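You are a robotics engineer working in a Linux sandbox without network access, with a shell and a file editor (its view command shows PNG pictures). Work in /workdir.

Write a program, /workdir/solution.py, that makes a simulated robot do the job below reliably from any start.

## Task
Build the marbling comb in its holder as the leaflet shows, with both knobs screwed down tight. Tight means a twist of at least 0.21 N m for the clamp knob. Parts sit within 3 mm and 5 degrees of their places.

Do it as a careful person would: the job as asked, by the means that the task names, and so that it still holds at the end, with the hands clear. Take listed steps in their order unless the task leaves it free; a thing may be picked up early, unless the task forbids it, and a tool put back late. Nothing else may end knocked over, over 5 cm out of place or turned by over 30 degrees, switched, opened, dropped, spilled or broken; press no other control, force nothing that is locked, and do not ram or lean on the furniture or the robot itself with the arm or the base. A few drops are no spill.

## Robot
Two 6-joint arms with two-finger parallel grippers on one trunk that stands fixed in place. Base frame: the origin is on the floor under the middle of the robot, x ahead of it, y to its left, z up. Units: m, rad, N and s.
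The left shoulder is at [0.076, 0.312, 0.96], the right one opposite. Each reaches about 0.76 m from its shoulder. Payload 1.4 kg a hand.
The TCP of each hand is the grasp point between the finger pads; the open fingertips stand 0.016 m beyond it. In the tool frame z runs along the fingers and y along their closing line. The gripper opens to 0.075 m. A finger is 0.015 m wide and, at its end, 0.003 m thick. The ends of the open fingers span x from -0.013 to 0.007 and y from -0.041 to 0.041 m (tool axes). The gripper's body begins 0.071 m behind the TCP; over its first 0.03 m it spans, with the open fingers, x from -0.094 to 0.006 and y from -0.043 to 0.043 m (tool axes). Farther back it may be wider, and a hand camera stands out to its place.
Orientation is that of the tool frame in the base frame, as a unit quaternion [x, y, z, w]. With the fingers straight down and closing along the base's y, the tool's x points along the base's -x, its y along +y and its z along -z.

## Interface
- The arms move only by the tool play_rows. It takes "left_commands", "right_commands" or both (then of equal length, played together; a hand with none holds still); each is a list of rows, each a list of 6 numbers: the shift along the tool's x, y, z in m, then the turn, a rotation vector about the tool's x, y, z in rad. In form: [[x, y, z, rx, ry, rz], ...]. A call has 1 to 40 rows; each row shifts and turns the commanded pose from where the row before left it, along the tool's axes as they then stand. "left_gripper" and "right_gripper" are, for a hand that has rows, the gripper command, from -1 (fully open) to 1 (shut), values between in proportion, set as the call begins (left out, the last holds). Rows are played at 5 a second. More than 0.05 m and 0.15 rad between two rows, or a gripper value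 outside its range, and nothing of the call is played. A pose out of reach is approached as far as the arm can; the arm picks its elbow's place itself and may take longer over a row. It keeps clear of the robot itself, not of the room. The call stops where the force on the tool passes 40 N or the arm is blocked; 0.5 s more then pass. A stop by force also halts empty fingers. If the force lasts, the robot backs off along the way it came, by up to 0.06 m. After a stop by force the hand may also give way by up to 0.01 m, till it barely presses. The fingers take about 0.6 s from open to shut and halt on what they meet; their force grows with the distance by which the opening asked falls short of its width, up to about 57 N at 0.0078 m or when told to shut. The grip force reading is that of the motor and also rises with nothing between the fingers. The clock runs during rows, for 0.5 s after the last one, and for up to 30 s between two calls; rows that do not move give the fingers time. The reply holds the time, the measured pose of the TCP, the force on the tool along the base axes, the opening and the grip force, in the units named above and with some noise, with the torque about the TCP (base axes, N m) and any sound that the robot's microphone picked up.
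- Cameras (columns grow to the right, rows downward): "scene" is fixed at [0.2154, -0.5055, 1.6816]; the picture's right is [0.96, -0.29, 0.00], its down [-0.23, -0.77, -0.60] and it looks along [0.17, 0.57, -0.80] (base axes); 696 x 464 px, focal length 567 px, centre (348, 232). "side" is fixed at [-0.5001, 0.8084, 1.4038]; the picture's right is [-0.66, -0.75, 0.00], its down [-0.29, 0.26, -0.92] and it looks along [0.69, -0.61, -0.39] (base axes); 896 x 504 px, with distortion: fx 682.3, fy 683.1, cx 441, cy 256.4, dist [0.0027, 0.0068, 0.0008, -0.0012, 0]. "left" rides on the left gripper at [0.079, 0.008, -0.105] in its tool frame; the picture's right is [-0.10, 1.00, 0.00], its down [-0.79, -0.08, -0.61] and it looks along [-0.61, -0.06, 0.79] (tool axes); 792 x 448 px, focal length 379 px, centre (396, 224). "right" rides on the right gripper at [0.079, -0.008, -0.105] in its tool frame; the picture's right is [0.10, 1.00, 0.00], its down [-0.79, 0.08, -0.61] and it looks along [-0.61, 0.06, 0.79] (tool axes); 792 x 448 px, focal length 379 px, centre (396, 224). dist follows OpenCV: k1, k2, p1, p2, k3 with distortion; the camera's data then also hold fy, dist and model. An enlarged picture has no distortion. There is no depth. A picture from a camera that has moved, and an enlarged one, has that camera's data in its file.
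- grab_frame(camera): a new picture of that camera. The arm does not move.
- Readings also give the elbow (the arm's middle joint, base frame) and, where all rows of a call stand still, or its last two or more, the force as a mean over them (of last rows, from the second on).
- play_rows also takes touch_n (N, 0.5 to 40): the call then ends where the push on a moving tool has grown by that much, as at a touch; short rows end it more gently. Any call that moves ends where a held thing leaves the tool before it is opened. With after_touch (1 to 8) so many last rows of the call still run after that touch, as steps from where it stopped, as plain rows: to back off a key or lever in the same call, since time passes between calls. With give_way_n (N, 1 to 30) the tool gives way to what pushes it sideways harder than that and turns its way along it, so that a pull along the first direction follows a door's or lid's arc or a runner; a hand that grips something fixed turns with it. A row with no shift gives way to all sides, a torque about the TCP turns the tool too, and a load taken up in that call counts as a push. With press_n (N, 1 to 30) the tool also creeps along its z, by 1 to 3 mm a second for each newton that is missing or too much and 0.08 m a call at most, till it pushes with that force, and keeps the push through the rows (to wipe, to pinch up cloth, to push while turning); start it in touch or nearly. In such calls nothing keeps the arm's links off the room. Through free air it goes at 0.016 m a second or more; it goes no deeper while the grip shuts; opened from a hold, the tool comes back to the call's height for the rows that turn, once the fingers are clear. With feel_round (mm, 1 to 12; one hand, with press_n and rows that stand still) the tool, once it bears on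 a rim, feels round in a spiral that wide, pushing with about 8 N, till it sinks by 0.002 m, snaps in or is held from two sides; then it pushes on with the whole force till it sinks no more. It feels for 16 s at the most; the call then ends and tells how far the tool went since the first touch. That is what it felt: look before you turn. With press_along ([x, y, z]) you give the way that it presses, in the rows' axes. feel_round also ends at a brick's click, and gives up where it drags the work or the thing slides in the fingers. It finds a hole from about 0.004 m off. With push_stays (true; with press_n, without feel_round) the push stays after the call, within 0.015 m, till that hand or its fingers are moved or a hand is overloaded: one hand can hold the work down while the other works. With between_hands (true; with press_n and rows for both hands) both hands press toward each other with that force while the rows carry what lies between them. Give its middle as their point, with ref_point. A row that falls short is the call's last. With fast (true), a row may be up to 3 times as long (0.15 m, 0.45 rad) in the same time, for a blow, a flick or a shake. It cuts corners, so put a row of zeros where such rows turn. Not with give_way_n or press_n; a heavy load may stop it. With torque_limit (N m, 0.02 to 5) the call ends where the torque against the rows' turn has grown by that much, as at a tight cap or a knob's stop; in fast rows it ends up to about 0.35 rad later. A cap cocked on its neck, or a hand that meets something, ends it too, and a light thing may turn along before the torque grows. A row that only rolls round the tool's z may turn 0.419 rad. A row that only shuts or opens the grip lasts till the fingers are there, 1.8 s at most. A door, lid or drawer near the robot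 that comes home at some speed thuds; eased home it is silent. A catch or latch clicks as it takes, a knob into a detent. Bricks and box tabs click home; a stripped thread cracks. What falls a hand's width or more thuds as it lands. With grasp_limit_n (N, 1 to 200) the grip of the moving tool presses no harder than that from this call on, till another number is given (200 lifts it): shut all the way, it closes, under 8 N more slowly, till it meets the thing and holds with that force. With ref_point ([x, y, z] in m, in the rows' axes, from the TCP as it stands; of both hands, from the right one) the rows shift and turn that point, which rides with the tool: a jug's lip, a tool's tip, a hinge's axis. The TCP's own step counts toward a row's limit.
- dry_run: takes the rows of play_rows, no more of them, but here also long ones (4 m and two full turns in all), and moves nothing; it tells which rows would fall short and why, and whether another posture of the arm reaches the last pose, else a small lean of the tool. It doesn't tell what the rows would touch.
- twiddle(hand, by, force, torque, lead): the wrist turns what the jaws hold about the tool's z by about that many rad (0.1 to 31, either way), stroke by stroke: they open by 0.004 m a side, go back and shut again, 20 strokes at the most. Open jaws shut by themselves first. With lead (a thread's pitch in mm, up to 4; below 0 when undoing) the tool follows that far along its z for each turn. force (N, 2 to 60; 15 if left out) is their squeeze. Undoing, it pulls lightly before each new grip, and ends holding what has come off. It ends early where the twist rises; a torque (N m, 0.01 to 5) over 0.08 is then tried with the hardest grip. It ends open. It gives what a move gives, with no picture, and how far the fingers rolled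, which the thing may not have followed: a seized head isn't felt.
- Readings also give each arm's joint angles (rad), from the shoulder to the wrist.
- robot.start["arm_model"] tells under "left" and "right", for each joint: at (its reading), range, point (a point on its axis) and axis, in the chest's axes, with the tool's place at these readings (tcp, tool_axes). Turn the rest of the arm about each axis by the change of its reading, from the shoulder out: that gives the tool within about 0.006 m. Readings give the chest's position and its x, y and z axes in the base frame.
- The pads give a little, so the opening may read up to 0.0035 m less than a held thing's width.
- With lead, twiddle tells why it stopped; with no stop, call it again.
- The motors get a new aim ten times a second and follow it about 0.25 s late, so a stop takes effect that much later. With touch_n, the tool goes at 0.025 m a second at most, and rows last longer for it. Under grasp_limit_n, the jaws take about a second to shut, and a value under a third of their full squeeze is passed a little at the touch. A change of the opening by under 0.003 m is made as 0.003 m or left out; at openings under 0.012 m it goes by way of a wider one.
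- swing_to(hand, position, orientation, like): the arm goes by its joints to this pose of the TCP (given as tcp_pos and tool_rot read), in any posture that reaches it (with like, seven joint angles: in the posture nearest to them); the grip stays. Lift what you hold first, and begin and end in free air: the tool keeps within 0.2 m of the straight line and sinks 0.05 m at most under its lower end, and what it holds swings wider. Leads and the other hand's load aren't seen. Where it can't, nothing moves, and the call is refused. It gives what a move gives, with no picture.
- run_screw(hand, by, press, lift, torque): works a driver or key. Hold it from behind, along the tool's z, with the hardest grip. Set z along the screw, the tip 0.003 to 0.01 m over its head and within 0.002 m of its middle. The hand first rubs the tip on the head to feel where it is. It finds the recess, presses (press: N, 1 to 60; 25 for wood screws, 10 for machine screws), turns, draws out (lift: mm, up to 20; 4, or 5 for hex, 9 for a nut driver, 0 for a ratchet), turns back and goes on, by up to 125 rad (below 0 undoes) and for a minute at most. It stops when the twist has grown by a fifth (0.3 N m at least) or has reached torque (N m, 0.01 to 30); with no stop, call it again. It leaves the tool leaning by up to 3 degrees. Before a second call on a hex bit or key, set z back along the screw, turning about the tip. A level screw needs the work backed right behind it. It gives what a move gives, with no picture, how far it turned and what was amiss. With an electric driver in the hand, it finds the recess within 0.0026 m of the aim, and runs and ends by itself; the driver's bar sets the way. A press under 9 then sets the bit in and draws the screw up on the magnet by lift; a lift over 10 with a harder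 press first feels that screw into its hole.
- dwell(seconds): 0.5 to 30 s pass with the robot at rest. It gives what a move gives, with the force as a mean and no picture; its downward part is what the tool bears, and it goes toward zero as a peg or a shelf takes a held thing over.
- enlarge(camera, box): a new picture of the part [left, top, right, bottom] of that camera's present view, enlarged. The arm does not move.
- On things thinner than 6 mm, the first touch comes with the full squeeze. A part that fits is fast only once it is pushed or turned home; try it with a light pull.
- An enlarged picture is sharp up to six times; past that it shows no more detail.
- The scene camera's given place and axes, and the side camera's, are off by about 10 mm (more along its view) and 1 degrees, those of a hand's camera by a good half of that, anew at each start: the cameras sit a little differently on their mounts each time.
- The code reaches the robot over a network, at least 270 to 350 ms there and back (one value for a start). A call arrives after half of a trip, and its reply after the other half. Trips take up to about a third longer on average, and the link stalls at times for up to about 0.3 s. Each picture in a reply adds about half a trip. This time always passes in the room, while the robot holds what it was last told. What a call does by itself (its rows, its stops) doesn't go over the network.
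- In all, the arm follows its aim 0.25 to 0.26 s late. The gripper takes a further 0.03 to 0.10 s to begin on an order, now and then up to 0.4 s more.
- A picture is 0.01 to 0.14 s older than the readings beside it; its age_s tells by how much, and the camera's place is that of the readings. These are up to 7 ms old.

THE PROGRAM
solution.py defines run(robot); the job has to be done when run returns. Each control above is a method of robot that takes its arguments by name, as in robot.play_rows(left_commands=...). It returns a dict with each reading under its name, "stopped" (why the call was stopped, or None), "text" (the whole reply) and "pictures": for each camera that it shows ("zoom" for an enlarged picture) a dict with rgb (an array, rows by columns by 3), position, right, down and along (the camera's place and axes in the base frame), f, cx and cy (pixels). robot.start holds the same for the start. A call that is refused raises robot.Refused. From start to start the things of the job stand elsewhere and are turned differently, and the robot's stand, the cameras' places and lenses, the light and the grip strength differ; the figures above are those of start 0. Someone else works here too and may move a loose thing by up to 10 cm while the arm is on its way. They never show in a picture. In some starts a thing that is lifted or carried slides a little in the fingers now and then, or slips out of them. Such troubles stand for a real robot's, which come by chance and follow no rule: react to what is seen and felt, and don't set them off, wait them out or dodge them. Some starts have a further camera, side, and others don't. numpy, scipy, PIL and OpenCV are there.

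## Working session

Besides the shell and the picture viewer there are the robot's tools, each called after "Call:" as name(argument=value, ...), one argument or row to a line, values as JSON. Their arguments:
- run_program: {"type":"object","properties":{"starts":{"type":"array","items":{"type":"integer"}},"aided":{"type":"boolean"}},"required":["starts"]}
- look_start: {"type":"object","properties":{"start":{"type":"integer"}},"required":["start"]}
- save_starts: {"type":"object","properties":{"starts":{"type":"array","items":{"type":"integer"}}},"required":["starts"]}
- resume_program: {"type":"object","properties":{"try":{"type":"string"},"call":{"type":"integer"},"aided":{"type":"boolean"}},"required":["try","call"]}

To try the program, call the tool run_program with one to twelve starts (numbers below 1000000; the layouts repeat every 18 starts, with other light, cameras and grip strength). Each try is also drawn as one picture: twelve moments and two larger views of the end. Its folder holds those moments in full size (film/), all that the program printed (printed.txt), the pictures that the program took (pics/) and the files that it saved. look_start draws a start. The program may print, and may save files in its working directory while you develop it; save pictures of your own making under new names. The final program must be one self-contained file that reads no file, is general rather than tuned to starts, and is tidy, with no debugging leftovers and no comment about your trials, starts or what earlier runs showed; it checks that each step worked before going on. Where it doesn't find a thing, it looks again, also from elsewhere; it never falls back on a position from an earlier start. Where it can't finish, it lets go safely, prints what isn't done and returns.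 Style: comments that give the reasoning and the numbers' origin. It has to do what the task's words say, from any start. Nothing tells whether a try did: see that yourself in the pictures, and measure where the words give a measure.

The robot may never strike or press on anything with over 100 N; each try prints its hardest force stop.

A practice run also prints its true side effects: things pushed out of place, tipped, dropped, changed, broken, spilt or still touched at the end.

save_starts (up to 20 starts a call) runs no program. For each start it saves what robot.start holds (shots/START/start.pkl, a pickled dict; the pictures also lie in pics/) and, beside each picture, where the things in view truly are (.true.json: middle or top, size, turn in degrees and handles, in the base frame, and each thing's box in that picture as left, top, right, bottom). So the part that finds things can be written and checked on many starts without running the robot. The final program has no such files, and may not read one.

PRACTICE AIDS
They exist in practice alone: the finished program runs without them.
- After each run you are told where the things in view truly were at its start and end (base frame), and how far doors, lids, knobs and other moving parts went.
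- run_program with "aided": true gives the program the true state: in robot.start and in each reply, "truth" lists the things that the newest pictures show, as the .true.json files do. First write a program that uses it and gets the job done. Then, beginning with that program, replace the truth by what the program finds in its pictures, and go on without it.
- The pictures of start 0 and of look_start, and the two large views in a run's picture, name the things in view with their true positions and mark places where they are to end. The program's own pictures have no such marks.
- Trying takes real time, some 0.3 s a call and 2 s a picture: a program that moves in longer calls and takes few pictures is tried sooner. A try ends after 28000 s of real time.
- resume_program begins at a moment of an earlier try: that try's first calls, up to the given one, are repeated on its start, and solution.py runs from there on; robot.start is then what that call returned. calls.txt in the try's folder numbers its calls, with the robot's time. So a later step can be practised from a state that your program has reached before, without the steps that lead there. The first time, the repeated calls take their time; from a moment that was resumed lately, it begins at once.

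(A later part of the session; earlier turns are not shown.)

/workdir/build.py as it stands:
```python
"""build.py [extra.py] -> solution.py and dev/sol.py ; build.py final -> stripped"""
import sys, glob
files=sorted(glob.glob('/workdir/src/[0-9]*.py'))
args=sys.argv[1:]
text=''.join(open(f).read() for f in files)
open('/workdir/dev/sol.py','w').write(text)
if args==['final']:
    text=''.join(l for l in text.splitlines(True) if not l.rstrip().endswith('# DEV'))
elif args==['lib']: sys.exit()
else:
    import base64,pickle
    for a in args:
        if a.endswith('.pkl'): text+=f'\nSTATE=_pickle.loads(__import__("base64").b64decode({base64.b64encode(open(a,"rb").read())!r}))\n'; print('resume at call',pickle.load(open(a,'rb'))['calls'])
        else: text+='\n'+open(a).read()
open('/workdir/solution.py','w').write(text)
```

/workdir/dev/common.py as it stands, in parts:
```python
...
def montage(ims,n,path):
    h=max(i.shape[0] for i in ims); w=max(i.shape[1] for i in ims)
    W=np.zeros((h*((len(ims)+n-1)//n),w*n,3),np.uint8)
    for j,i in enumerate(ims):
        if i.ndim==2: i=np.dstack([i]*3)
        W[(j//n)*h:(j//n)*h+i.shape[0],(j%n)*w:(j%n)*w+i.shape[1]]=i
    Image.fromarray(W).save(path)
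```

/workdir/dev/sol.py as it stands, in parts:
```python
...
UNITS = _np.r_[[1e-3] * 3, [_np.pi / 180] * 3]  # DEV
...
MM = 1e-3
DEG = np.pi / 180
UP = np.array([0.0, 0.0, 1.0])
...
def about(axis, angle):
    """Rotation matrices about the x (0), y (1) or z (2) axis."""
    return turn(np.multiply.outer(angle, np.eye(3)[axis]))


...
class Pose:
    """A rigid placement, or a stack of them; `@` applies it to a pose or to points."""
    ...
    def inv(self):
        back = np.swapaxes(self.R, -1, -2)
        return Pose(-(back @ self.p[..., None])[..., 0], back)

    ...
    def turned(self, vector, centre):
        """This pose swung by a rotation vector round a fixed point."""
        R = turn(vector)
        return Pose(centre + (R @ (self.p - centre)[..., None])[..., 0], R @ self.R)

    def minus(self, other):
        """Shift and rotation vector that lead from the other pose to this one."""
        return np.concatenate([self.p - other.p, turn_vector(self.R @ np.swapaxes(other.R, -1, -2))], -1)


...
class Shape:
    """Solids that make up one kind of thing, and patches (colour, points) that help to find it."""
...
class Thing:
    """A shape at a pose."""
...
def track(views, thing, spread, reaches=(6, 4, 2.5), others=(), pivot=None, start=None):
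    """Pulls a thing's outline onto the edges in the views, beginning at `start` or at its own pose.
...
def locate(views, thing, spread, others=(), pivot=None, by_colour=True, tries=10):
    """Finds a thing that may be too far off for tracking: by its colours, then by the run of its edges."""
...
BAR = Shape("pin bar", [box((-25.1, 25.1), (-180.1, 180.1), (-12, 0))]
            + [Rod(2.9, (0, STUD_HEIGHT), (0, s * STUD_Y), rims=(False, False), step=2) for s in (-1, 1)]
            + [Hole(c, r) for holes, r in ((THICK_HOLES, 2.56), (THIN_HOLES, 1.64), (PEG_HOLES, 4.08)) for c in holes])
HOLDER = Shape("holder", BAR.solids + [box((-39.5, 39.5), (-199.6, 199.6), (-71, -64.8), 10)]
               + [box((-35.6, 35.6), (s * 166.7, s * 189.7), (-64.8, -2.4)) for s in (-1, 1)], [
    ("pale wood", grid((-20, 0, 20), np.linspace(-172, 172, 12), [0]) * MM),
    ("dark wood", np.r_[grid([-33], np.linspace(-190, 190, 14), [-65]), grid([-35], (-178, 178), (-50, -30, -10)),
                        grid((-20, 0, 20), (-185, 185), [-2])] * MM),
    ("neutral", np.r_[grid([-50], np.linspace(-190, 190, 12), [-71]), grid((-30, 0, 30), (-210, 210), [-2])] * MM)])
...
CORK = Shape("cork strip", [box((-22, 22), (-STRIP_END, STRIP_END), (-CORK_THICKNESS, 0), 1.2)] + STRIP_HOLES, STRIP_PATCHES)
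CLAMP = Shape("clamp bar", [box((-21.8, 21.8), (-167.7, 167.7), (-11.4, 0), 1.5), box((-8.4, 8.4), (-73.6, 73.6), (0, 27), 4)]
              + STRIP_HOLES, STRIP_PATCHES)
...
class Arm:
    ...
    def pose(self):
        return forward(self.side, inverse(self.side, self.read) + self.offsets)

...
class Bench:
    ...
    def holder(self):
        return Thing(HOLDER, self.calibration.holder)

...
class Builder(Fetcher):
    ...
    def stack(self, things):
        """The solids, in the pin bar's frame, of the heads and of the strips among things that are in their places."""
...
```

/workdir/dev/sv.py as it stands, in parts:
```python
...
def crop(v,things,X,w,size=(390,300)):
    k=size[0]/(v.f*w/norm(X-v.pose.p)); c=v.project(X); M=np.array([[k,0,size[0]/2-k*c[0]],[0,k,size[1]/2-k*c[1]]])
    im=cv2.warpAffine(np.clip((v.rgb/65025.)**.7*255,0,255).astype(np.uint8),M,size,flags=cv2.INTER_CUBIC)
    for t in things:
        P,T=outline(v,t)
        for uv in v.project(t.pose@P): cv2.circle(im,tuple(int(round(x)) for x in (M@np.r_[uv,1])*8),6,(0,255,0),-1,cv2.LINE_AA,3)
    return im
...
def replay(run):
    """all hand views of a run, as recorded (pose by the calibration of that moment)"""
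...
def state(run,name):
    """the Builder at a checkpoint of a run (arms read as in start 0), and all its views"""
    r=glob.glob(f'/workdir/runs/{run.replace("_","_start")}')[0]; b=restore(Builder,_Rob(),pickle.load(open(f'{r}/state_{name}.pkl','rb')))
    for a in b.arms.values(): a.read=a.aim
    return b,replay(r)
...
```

View /workdir/v/k.png

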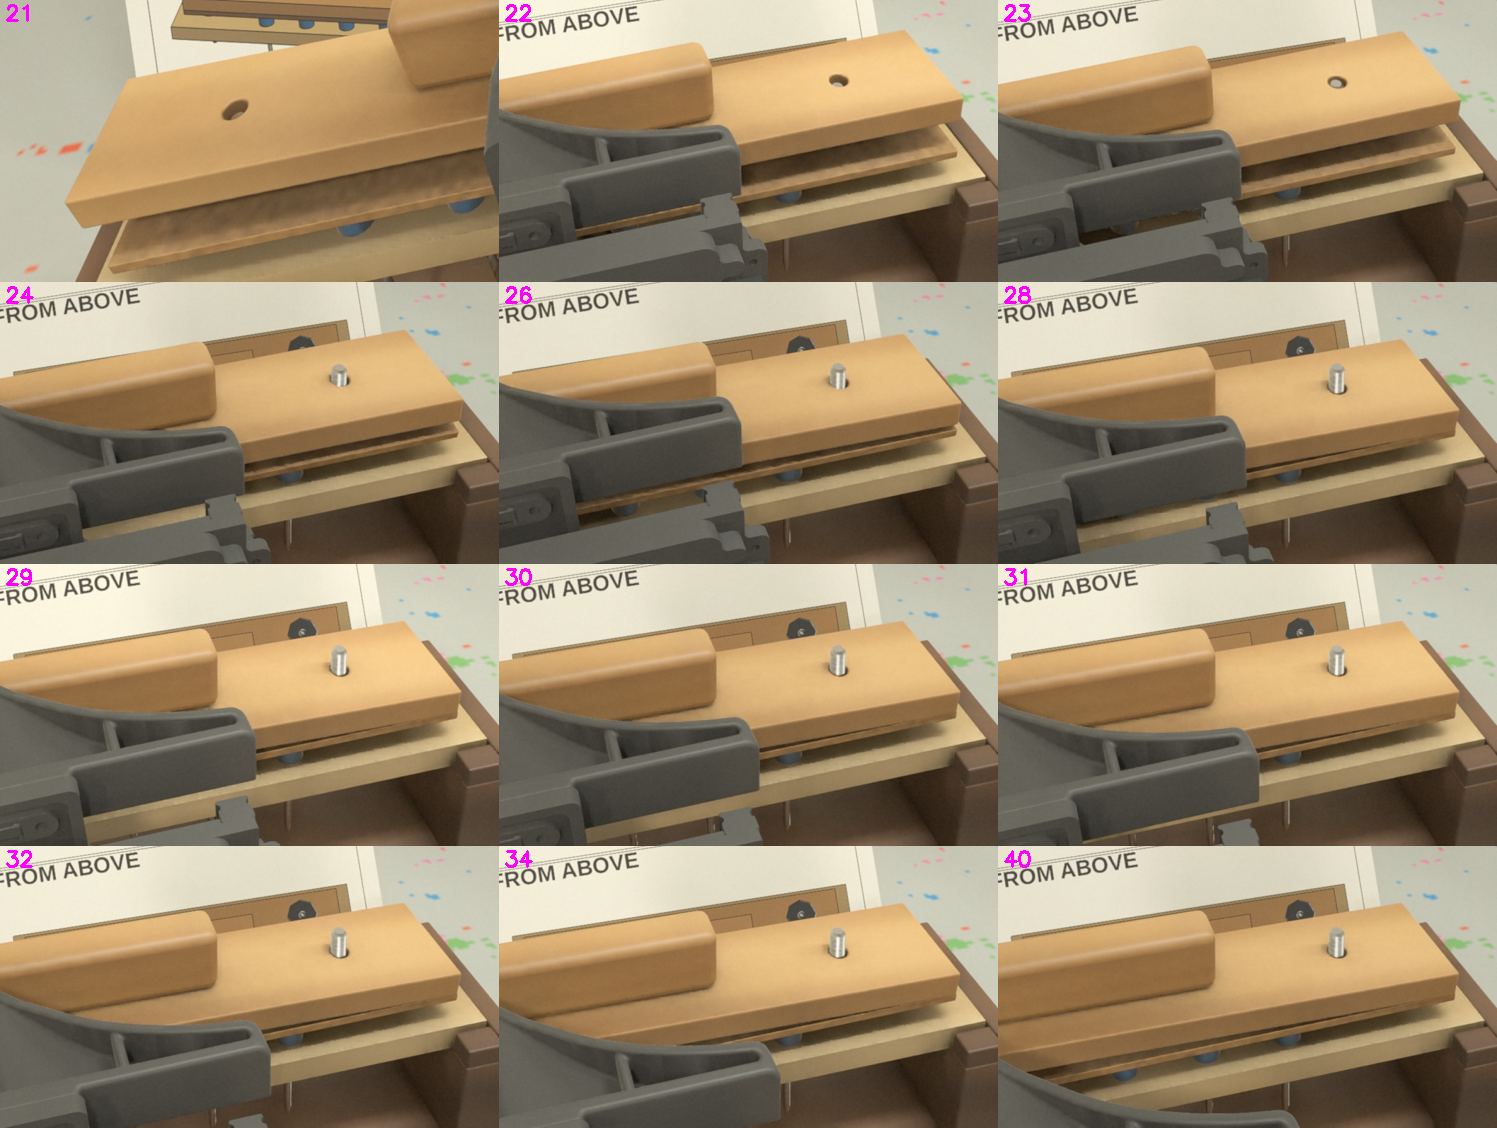

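```bash
cd /workdir; python build.py lib; cd dev; cat > t71.py <<'EOF'
from sv import *
b,_=state('023_77','done15'); L=replay('/workdir/runs/027_start77'); H=b.holder.pose
heads,layers=b.stack(b.fitted)
bar=Shape('bar',BAR.solids+heads)
for i in range(22,41):
    v=L[i]; pv=H@np.array([0,-.13,0])
    post=track([v],Thing(Shape('h',HOLDER.solids[len(BAR.solids):]),H),[1.5*MM]*3+[.1*DEG]*3,pivot=pv,others=[Thing(BAR,H)]) if i==22 else post
    P=H
    c=max((locate([v],Thing(CLAMP,P@Pose((27+dz)*MM*UP,about(1,r*DEG))),[1.5*MM,1*MM,3*MM,1*DEG,3*DEG,.3*DEG],by_colour=False,tries=5) for dz in (2,8,13) for r in (0,7)),key=lambda f:f.score)
    oth=[Thing(CLAMP,c.pose)]
    k=max((locate([v],Thing(CORK,P@Pose((15+dz)*MM*UP,about(1,r*DEG))),[1*MM,1*MM,2*MM,.5*DEG,2*DEG,.2*DEG],oth,by_colour=False,tries=5) for dz,r in ((0,0),(3,7))),key=lambda f:f.score)
    f=max((locate([v],Thing(bar,P@Pose().turned(np.array([0,r*DEG,0]),np.array([25,0,-12])*MM)),[.7*MM,.7*MM,1.5*MM,.5*DEG,2*DEG,.1*DEG],oth+[Thing(CORK,k.pose)],by_colour=False,tries=5) for r in (0,5,10)),key=lambda f:f.score)
    print(i,'bar',round(f.share,2),((H.inv@f.pose).minus(Pose())/UNITS).round(1),'near corner',(H.inv@f.pose@np.array([-.025,-.17,0])/MM).round(1),'clamp',round(c.share,2),((H.inv@c.pose).minus(Pose())/UNITS).round(1))
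EOF
python t71.py; python - <<'EOF'
from sv import *
L=replay('/workdir/runs/027_start77'); b,_=state('023_77','done15')
montage([cv2.putText(crop(L[i],[],b.holder.pose@np.array([-.02,-.15,.012]),.1,(500,380))[::-1,::-1].copy(),str(i),(5,20),0,.7,(255,0,255),2) for i in (22,23,24,25,26,27,28,32,40)],3,'/workdir/v/k.png')
EOF
```

```text
22 bar 0.52 [1.2 1.1 1.8 0.  6.8 0. ] near corner [ -23.5 -169.     4.7] clamp 0.81 [ 0.3 -0.9 42.5  0.5 -0.1  0.4]
23 bar 0.65 [ 0.9 -0.2 -0.5 -0.4  0.2  0.1] near corner [ -23.8 -170.2    0.7] clamp 0.79 [ 0.5 -1.3 39.8  0.3 -0.5  0.7]
24 bar 0.71 [ 0.4  0.3  0.5  0.4  0.5 -0. ] near corner [ -24.6 -169.7   -0.5] clamp 0.72 [ 0.2 -1.3 34.1  0.9  0.2  0.1]
25 bar 0.59 [ 0.1 -0.1  2.   0.4  0.2 -0. ] near corner [ -25.  -170.1    1. ] clamp 0.72 [ 0.5 -1.7 34.2  0.7 -0.3  0. ]
26 bar 0.59 [ 0.2 -0.1  1.9  0.3  0.2 -0. ] near corner [ -25.  -170.1    1. ] clamp 0.71 [ 0.8 -1.7 34.5  1.9  0.6  0.1]
27 bar 0.61 [ 0.  -0.1  1.9  0.3  0.2 -0. ] near corner [ -25.1 -170.1    1.1] clamp 0.75 [-1.  -1.  35.7  3.  -0.   0.3]
28 bar 0.58 [ 0.2 -0.2  1.2  0.2  0.1 -0. ] near corner [ -24.8 -170.2    0.8] clamp 0.73 [-1.1 -0.9 35.7  3.  -0.   0.3]
29 bar 0.67 [ 0.1 -0.1  1.5  0.2  0.1 -0. ] near corner [ -25.  -170.1    1. ] clamp 0.76 [-1.  -0.9 35.6  3.  -0.1  0.3]
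30 bar 0.45 [ 0.1 -0.1  1.4  0.2  0.1 -0. ] near corner [ -25.  -170.1    1. ] clamp 0.78 [-0.5 -1.1 35.2  3.  -0.1  0.2]
31 bar 0.53 [-0.  -0.   1.6  0.2 -0.  -0. ] near corner [ -25.1 -170.     1.1] clamp 0.8 [-0.3 -1.1 35.1  2.9 -0.2  0.2]
32 bar 0.58 [ 0.6 -0.5  0.5  0.2  0.5 -0. ] near corner [ -24.4 -170.5    0.1] clamp 0.82 [ 0.8 -1.4 34.1  2.8 -0.  -0. ]
33 bar 0.56 [ 0.7 -0.6  0.7  0.3  0.8 -0. ] near corner [ -24.3 -170.6    0.2] clamp 0.84 [ 1.2 -1.5 33.8  2.7 -0.1 -0.1]
34 bar 0.6 [ 3.3  0.9  5.1 -0.3 11.4  0. ] near corner [ -21.1 -169.1   11. ] clamp 0.81 [ 0.3 -1.2 33.7  2.6 -0.2  0.2]
35 bar 0.7 [ 3.3  0.8  5.3 -0.2 11.4  0. ] near corner [ -21.1 -169.2   11. ] clamp 0.86 [-1.2 -0.8 35.9  3.1 -0.1  0.4]
36 bar 0.53 [ 0.3 -0.2  1.1  0.2  0.2  0. ] near corner [ -24.7 -170.2    0.7] clamp 0.87 [-1.5 -0.8 36.1  3.1 -0.1  0.5]
37 bar 0.63 [ 0.   0.1  2.   0.3  0.1 -0. ] near corner [ -25.1 -169.9    1.1] clamp 0.87 [-1.4 -0.8 36.   3.1 -0.1  0.4]
38 bar 0.69 [ 0.1  0.1  1.9  0.3  0.1 -0. ] near corner [ -25.1 -169.9    1.1] clamp 0.83 [ 0.4 -1.3 33.6  2.6 -0.3  0.2]
39 bar 0.78 [-0.1  0.1  2.   0.3  0.  -0. ] near corner [ -25.2 -169.8    1.3] clamp 0.85 [ 0.4 -1.3 33.6  2.6 -0.3  0.1]
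40 bar 0.84 [-0.2  0.1  2.   0.3 -0.1  0. ] near corner [ -25.1 -169.9    1.2] clamp 0.85 [ 0.3 -1.3 33.7  2.6 -0.3  0.2]
```

View /workdir/v/k.png

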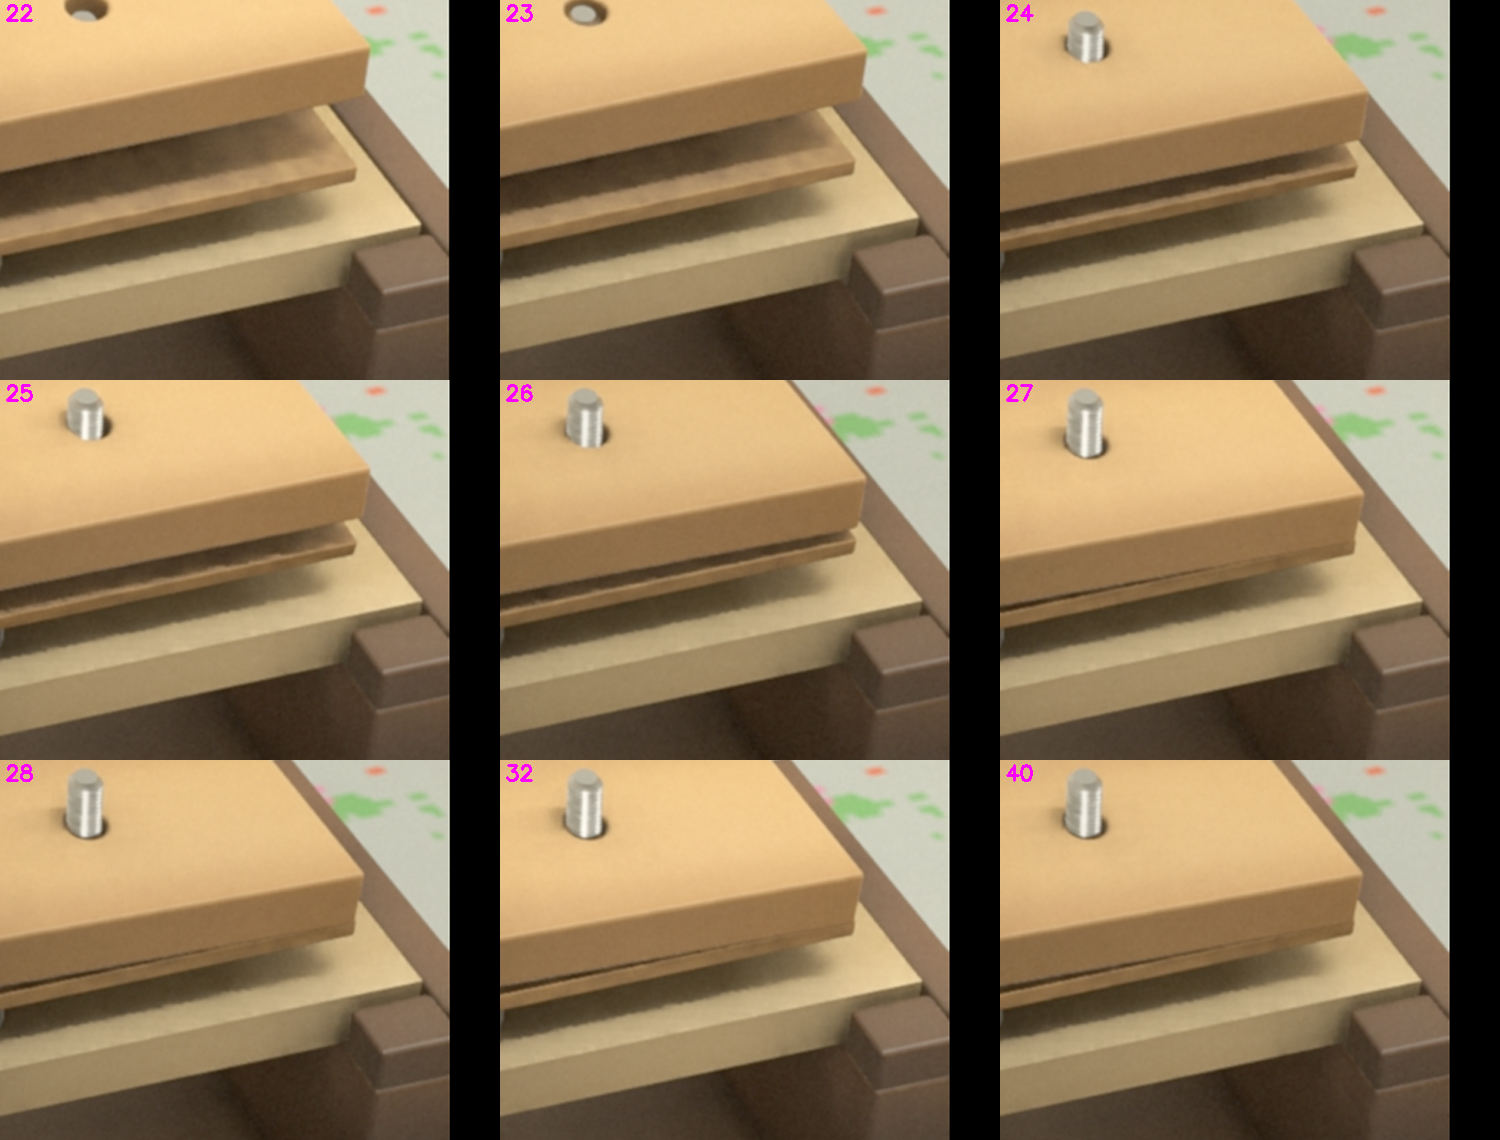

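```bash
cd /workdir; sed -n 200,356p src/40_bench.py
```

```text
        steep = unit((poses @ arm.mount).p - middle)[:, 2]
        worth = np.minimum(1, 0.19 / distance) * np.clip(steep / 0.45, 0.01, 1)
        if near is not None:
            worth = worth / (1 + 0.4 * norm(poses.minus(near)[:, 3:]))
        if shun is not None:
            worth = worth * np.clip(norm(poses @ arm.mount.p - shun) / 0.12, 0.2, 1)
        order = np.argsort(-worth)
        order = order[(arm.leeway(poses[order]) > 0.15) & (self.elbow_room(arm, poses[order]) > 0.025)]
        free = (k for some in np.array_split(order, 20)
                for k in some[self.clearance(arm, poses[some], opening, load=arm.load) > 0.015])
        screens, best, best_worth = self.obstacles(arm, without), None, 0.0
        for k in free:
            if worth[k] < best_worth:
                break
            probe.pose = poses[k] @ arm.mount
            seen = probe.shows(probe.project(points), 10)
            for thing in screens + [arm.held(poses[k]) for _ in [arm.load] if arm.load]:
                seen[seen] = ~thing.hides(probe.pose.p, points[seen], MM)
            value = worth[k] * max(seen.mean(), 0.01) ** 2  # a part may be thought hidden because it is not where it is thought
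            if value > best_worth:
                best, best_worth = poses[k], value
        note("viewpoint", arm.side, len(order), round(best_worth, 2))  # DEV
        if best is None:
            raise Trouble(f"the {arm.side} camera has no view of its work")
        return best

    def sweep(self, arm, count, near=None):
        """Yields views that show the arm's half of the table, or the place `near`, from different sides."""
        points = grid(np.arange(0.3, 0.79, 0.03), SIDE[arm.side] * np.arange(-0.09, 0.53, 0.03), [self.table + 0.01])
        points = points[self.holder.distance(points) > 0.005]
        wanted = np.ones(len(points)) if near is None else np.exp(-(norm(points - near) / 0.15) ** 2)
        poses, values = self.vantages(arm, points)
        wanted = wanted / (values.mean(0) + 0.03) ** 0.5  # nooks that few poses show count the more
        for _ in range(count):
            best = (values * wanted).sum(1).argmax()
            wanted = wanted * np.exp(-values[best])
            values[norm(poses.p - poses.p[best]) < 0.09] *= 0.3
            self.go(arm, poses[best], 0.0, hold=1)
            yield arm.look()

    def survey(self):
        """Calibrates both arms on the holder and returns views of the whole table."""
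        views = []
        for arm in self.arms.values():
            self.park(arm)
        for side, arm in self.arms.items():
            for x in (0.27, 0.32, 0.37):
                if x > 0.27:  # something dark lay behind the fingers
                    self.go(arm, spot(side, x, 0.45, 0.95, -20, 12), hold=1)
                views.append(arm.look())
                arm.white = views[-1].white
                if arm.find_mount(views[-1:]):
                    break
            else:
                raise Trouble(f"the {side} camera does not show its fingers")
            for pose in self.sighting_poses(arm):
                if arm.leeway(pose) > 0.1:
                    self.go(arm, pose, 0.0, hold=1)
                    views.append(arm.look())
                    self.calibration.sight(views[-1])
            if len(self.calibration.sightings[side]) < 3:
                raise Trouble(f"the {side} camera does not find the holder")
            for view in self.sweep(arm, 4):
                views.append(view)
                self.calibration.sight(view, 1)
        for view in views:
            self.arms[view.side].place(view)
        return views

    def sighting_poses(self, arm):
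        """Postures that tell the six joints' offsets apart. The first ones are safe with the holder unknown."""
        yield spot(arm.side, 0.42, 0.10, 1.0, 10, 24)
        yield spot(arm.side, 0.31, 0.10, 0.96, 12, 35, -30)
        if not self.calibration.sightings[arm.side]:
            yield spot(arm.side, 0.36, 0.28, 0.97, 20, 35)
        if self.calibration.sightings[arm.side]:
            x, y, _ = self.holder.pose.p * [1, SIDE[arm.side], 1]
            yield spot(arm.side, x - 0.08, y + 0.12, 0.92, 10, 45)
            yield spot(arm.side, x - 0.12, y + 0.22, 0.92, 62, 33, 35)
            yield spot(arm.side, x - 0.12, y + 0.37, 0.93, 34, 45)

    # ------------------------------------------------------------ finding things

    def scan(self, views):
        screens = [self.holder.pose @ HOLDER.solids[k].skin() for k in (0, -1, -2)]  # the bar and its two posts
        return Scan(views, screens + [thing.pose @ thing.shape.skin for thing in [self.leaflet] + self.fitted])

    def may_lie(self, thing):
        """Whether a thing is on the table and not behind the leaflet, and a raised knob has a block under it."""
        (x, y, z), (behind, aside, _) = (frame.pose.inv @ thing.pose.p for frame in (self.holder, self.leaflet))
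        blocks = [block.distance(thing.pose.p[None])[0] for block in self.loose if block.shape is BLOCK]
        afloat = thing.shape is KNOB and z + BAR_HEIGHT > 25 * MM and min(blocks, default=1) > 14 * MM
        return TABLE_FRONT < x < TABLE_BACK and y < TABLE_SIDE and (behind < 0 or abs(aside) > 0.21) and not afloat

    def candidates(self, scan, shape, rests, count, taken=(), known=()):
        """The things that are most likely parts of a kind, by their colours and their fit to the views' edges.

        A `known` part that these views hardly show, as behind the holder, still counts for more than a splash of paint.
        """
        small, misses, found = len(shape.skin) < 500, [miss for miss in self.misses if miss.shape is shape], []
        search = scan.search(shape, [rest + self.table * UP for rest in rests], 0.05 if small else 0.3, taken)
        search = (entry for entry in search if self.may_lie(entry[1]))
        for score, thing in itertools.islice(search, count and count + small + len(misses)):
            spread = [3 * MM, 3 * MM, 1.5 * MM, DEG, DEG, 12 * DEG] if small else [4 * MM, 4 * MM, 2 * MM, 0.5 * DEG, 0.5 * DEG, 2 * DEG]
            fit = track(scan.views, thing, spread, (3, 2) if small else (8, 5, 3, 2), [self.holder], thing.pose.p)
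            note("candidate", shape.name, round(score, 2), round(fit.share, 2), fit.count, (self.holder.pose.inv @ fit.pose.p / MM).round(), round(fit.pose.yaw / DEG))  # DEV
            doubts = sum(norm(miss.pose.p - fit.pose.p) < 0.015 for miss in misses)
            found.append((score * fit.share * 0.5 ** doubts, thing.at(fit.pose)))
        for old in (old for old in known if old.shape is shape):
            again = [entry for entry in found if norm(entry[1].pose.p - old.pose.p) < 0.015]
            found = [entry for entry in found if entry not in again] + [max(again + [(0.12, old)], key=lambda entry: entry[0])]
        return [thing for _, thing in sorted(found, key=lambda entry: -entry[0])[:count]]

    def find_things(self, views):
        """Finds all that stands on the table in views of it. The hands must be empty."""
        if not self.leaflet:
            spread = [0.022, 0.06, 0.5 * MM, 0.001, 0.001, 0.08]
            fits = [locate(views, self.leaflet_at(0.11, 0), spread, [self.holder], tries=0) for _ in range(2)]
            self.leaflet = Thing(LEAFLET, max(fits, key=lambda fit: fit.count).pose)
        scan, counts = self.scan(views), collections.Counter(KIT) - collections.Counter(thing.shape for thing in self.fitted)
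        known = [thing for thing in self.loose if thing not in self.misses]
        self.loose = [thing for thing in self.loose if thing.shape is RACK]
        self.find_strips(scan, [shape for shape in THICKNESS if counts[shape]], [old for old in known if old.shape in THICKNESS])
        for shape in (BLOCK, THICK, THIN, PEG, KNOB):
            rests, taken = RESTS[shape], [thing for thing in self.loose if shape is BLOCK and thing.shape in THICKNESS]
            if shape in self.paint:  # by now a pin may have fallen
                rests, taken = rests + LYING[shape][:1], self.paint[shape]
            elif shape in (THICK, THIN):
                self.paint[shape] = [thing for _, thing in scan.search(shape, [LYING[shape][0] + self.table * UP], 0.08)]
            self.loose += self.candidates(scan, shape, rests, counts[shape], taken, known)

    def find_strips(self, scan, shapes, known):
        """Finds the strips. Unless one lies where it is known, the cork is told by its speckles: it is three times as grainy."""
        def corkiness(strip):
            return sum(1 if old.shape is CORK else -1 for old in known if norm(old.pose.p - strip.pose.p) < 0.025) + grain(strip)

        def grain(strip):
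            points, values = strip.pose @ (grid((-15, 15), np.arange(-160, 161, 2), [0]) * MM), [[0.01]]
            for view in scan.views:
                pixels = view.project(points)
                step = 1.5 * unit(view.project(points + MM * strip.pose.R[:, 1]) - pixels)
                before, here, after = (view.brightness(pixels + k * step) for k in (-1, 0, 1))
                sharp = view.shows(pixels, 5) & (norm(points - view.pose.p) < 0.33) & (view.sample("wood", pixels) > 0.3)
                values.append(np.abs(before + after - 2 * here)[sharp])
            return np.median(np.concatenate(values))

        strips = self.candidates(scan, STRIP, RESTS[STRIP], len(shapes))
        if len(strips) < len(shapes):
            raise Trouble("a strip is not in sight")
        for strip, shape in zip(sorted(strips, key=corkiness, reverse=True), shapes):
            fits = [track(scan.views, Thing(shape, rest), [2 * MM, 2 * MM, MM, 0.5 * DEG, 0.5 * DEG, DEG], (6, 4, 3, 2), [self.holder], rest.p)
                    for rest in strip_rests(Thing(shape, strip.pose), self.table)]
            note("strip", shape.name, [round(fit.score, 2) for fit in fits])  # DEV
            pose = max(fits, key=lambda fit: fit.score).pose
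            if not self.loose:  # the cork starts on the rack's far half
                self.loose.append(Thing(RACK, level(np.r_[pose.p[:2], self.table], pose.yaw) @ Pose([-38 * MM, 0, 0])))
            self.loose.append(Thing(shape, pose))
```

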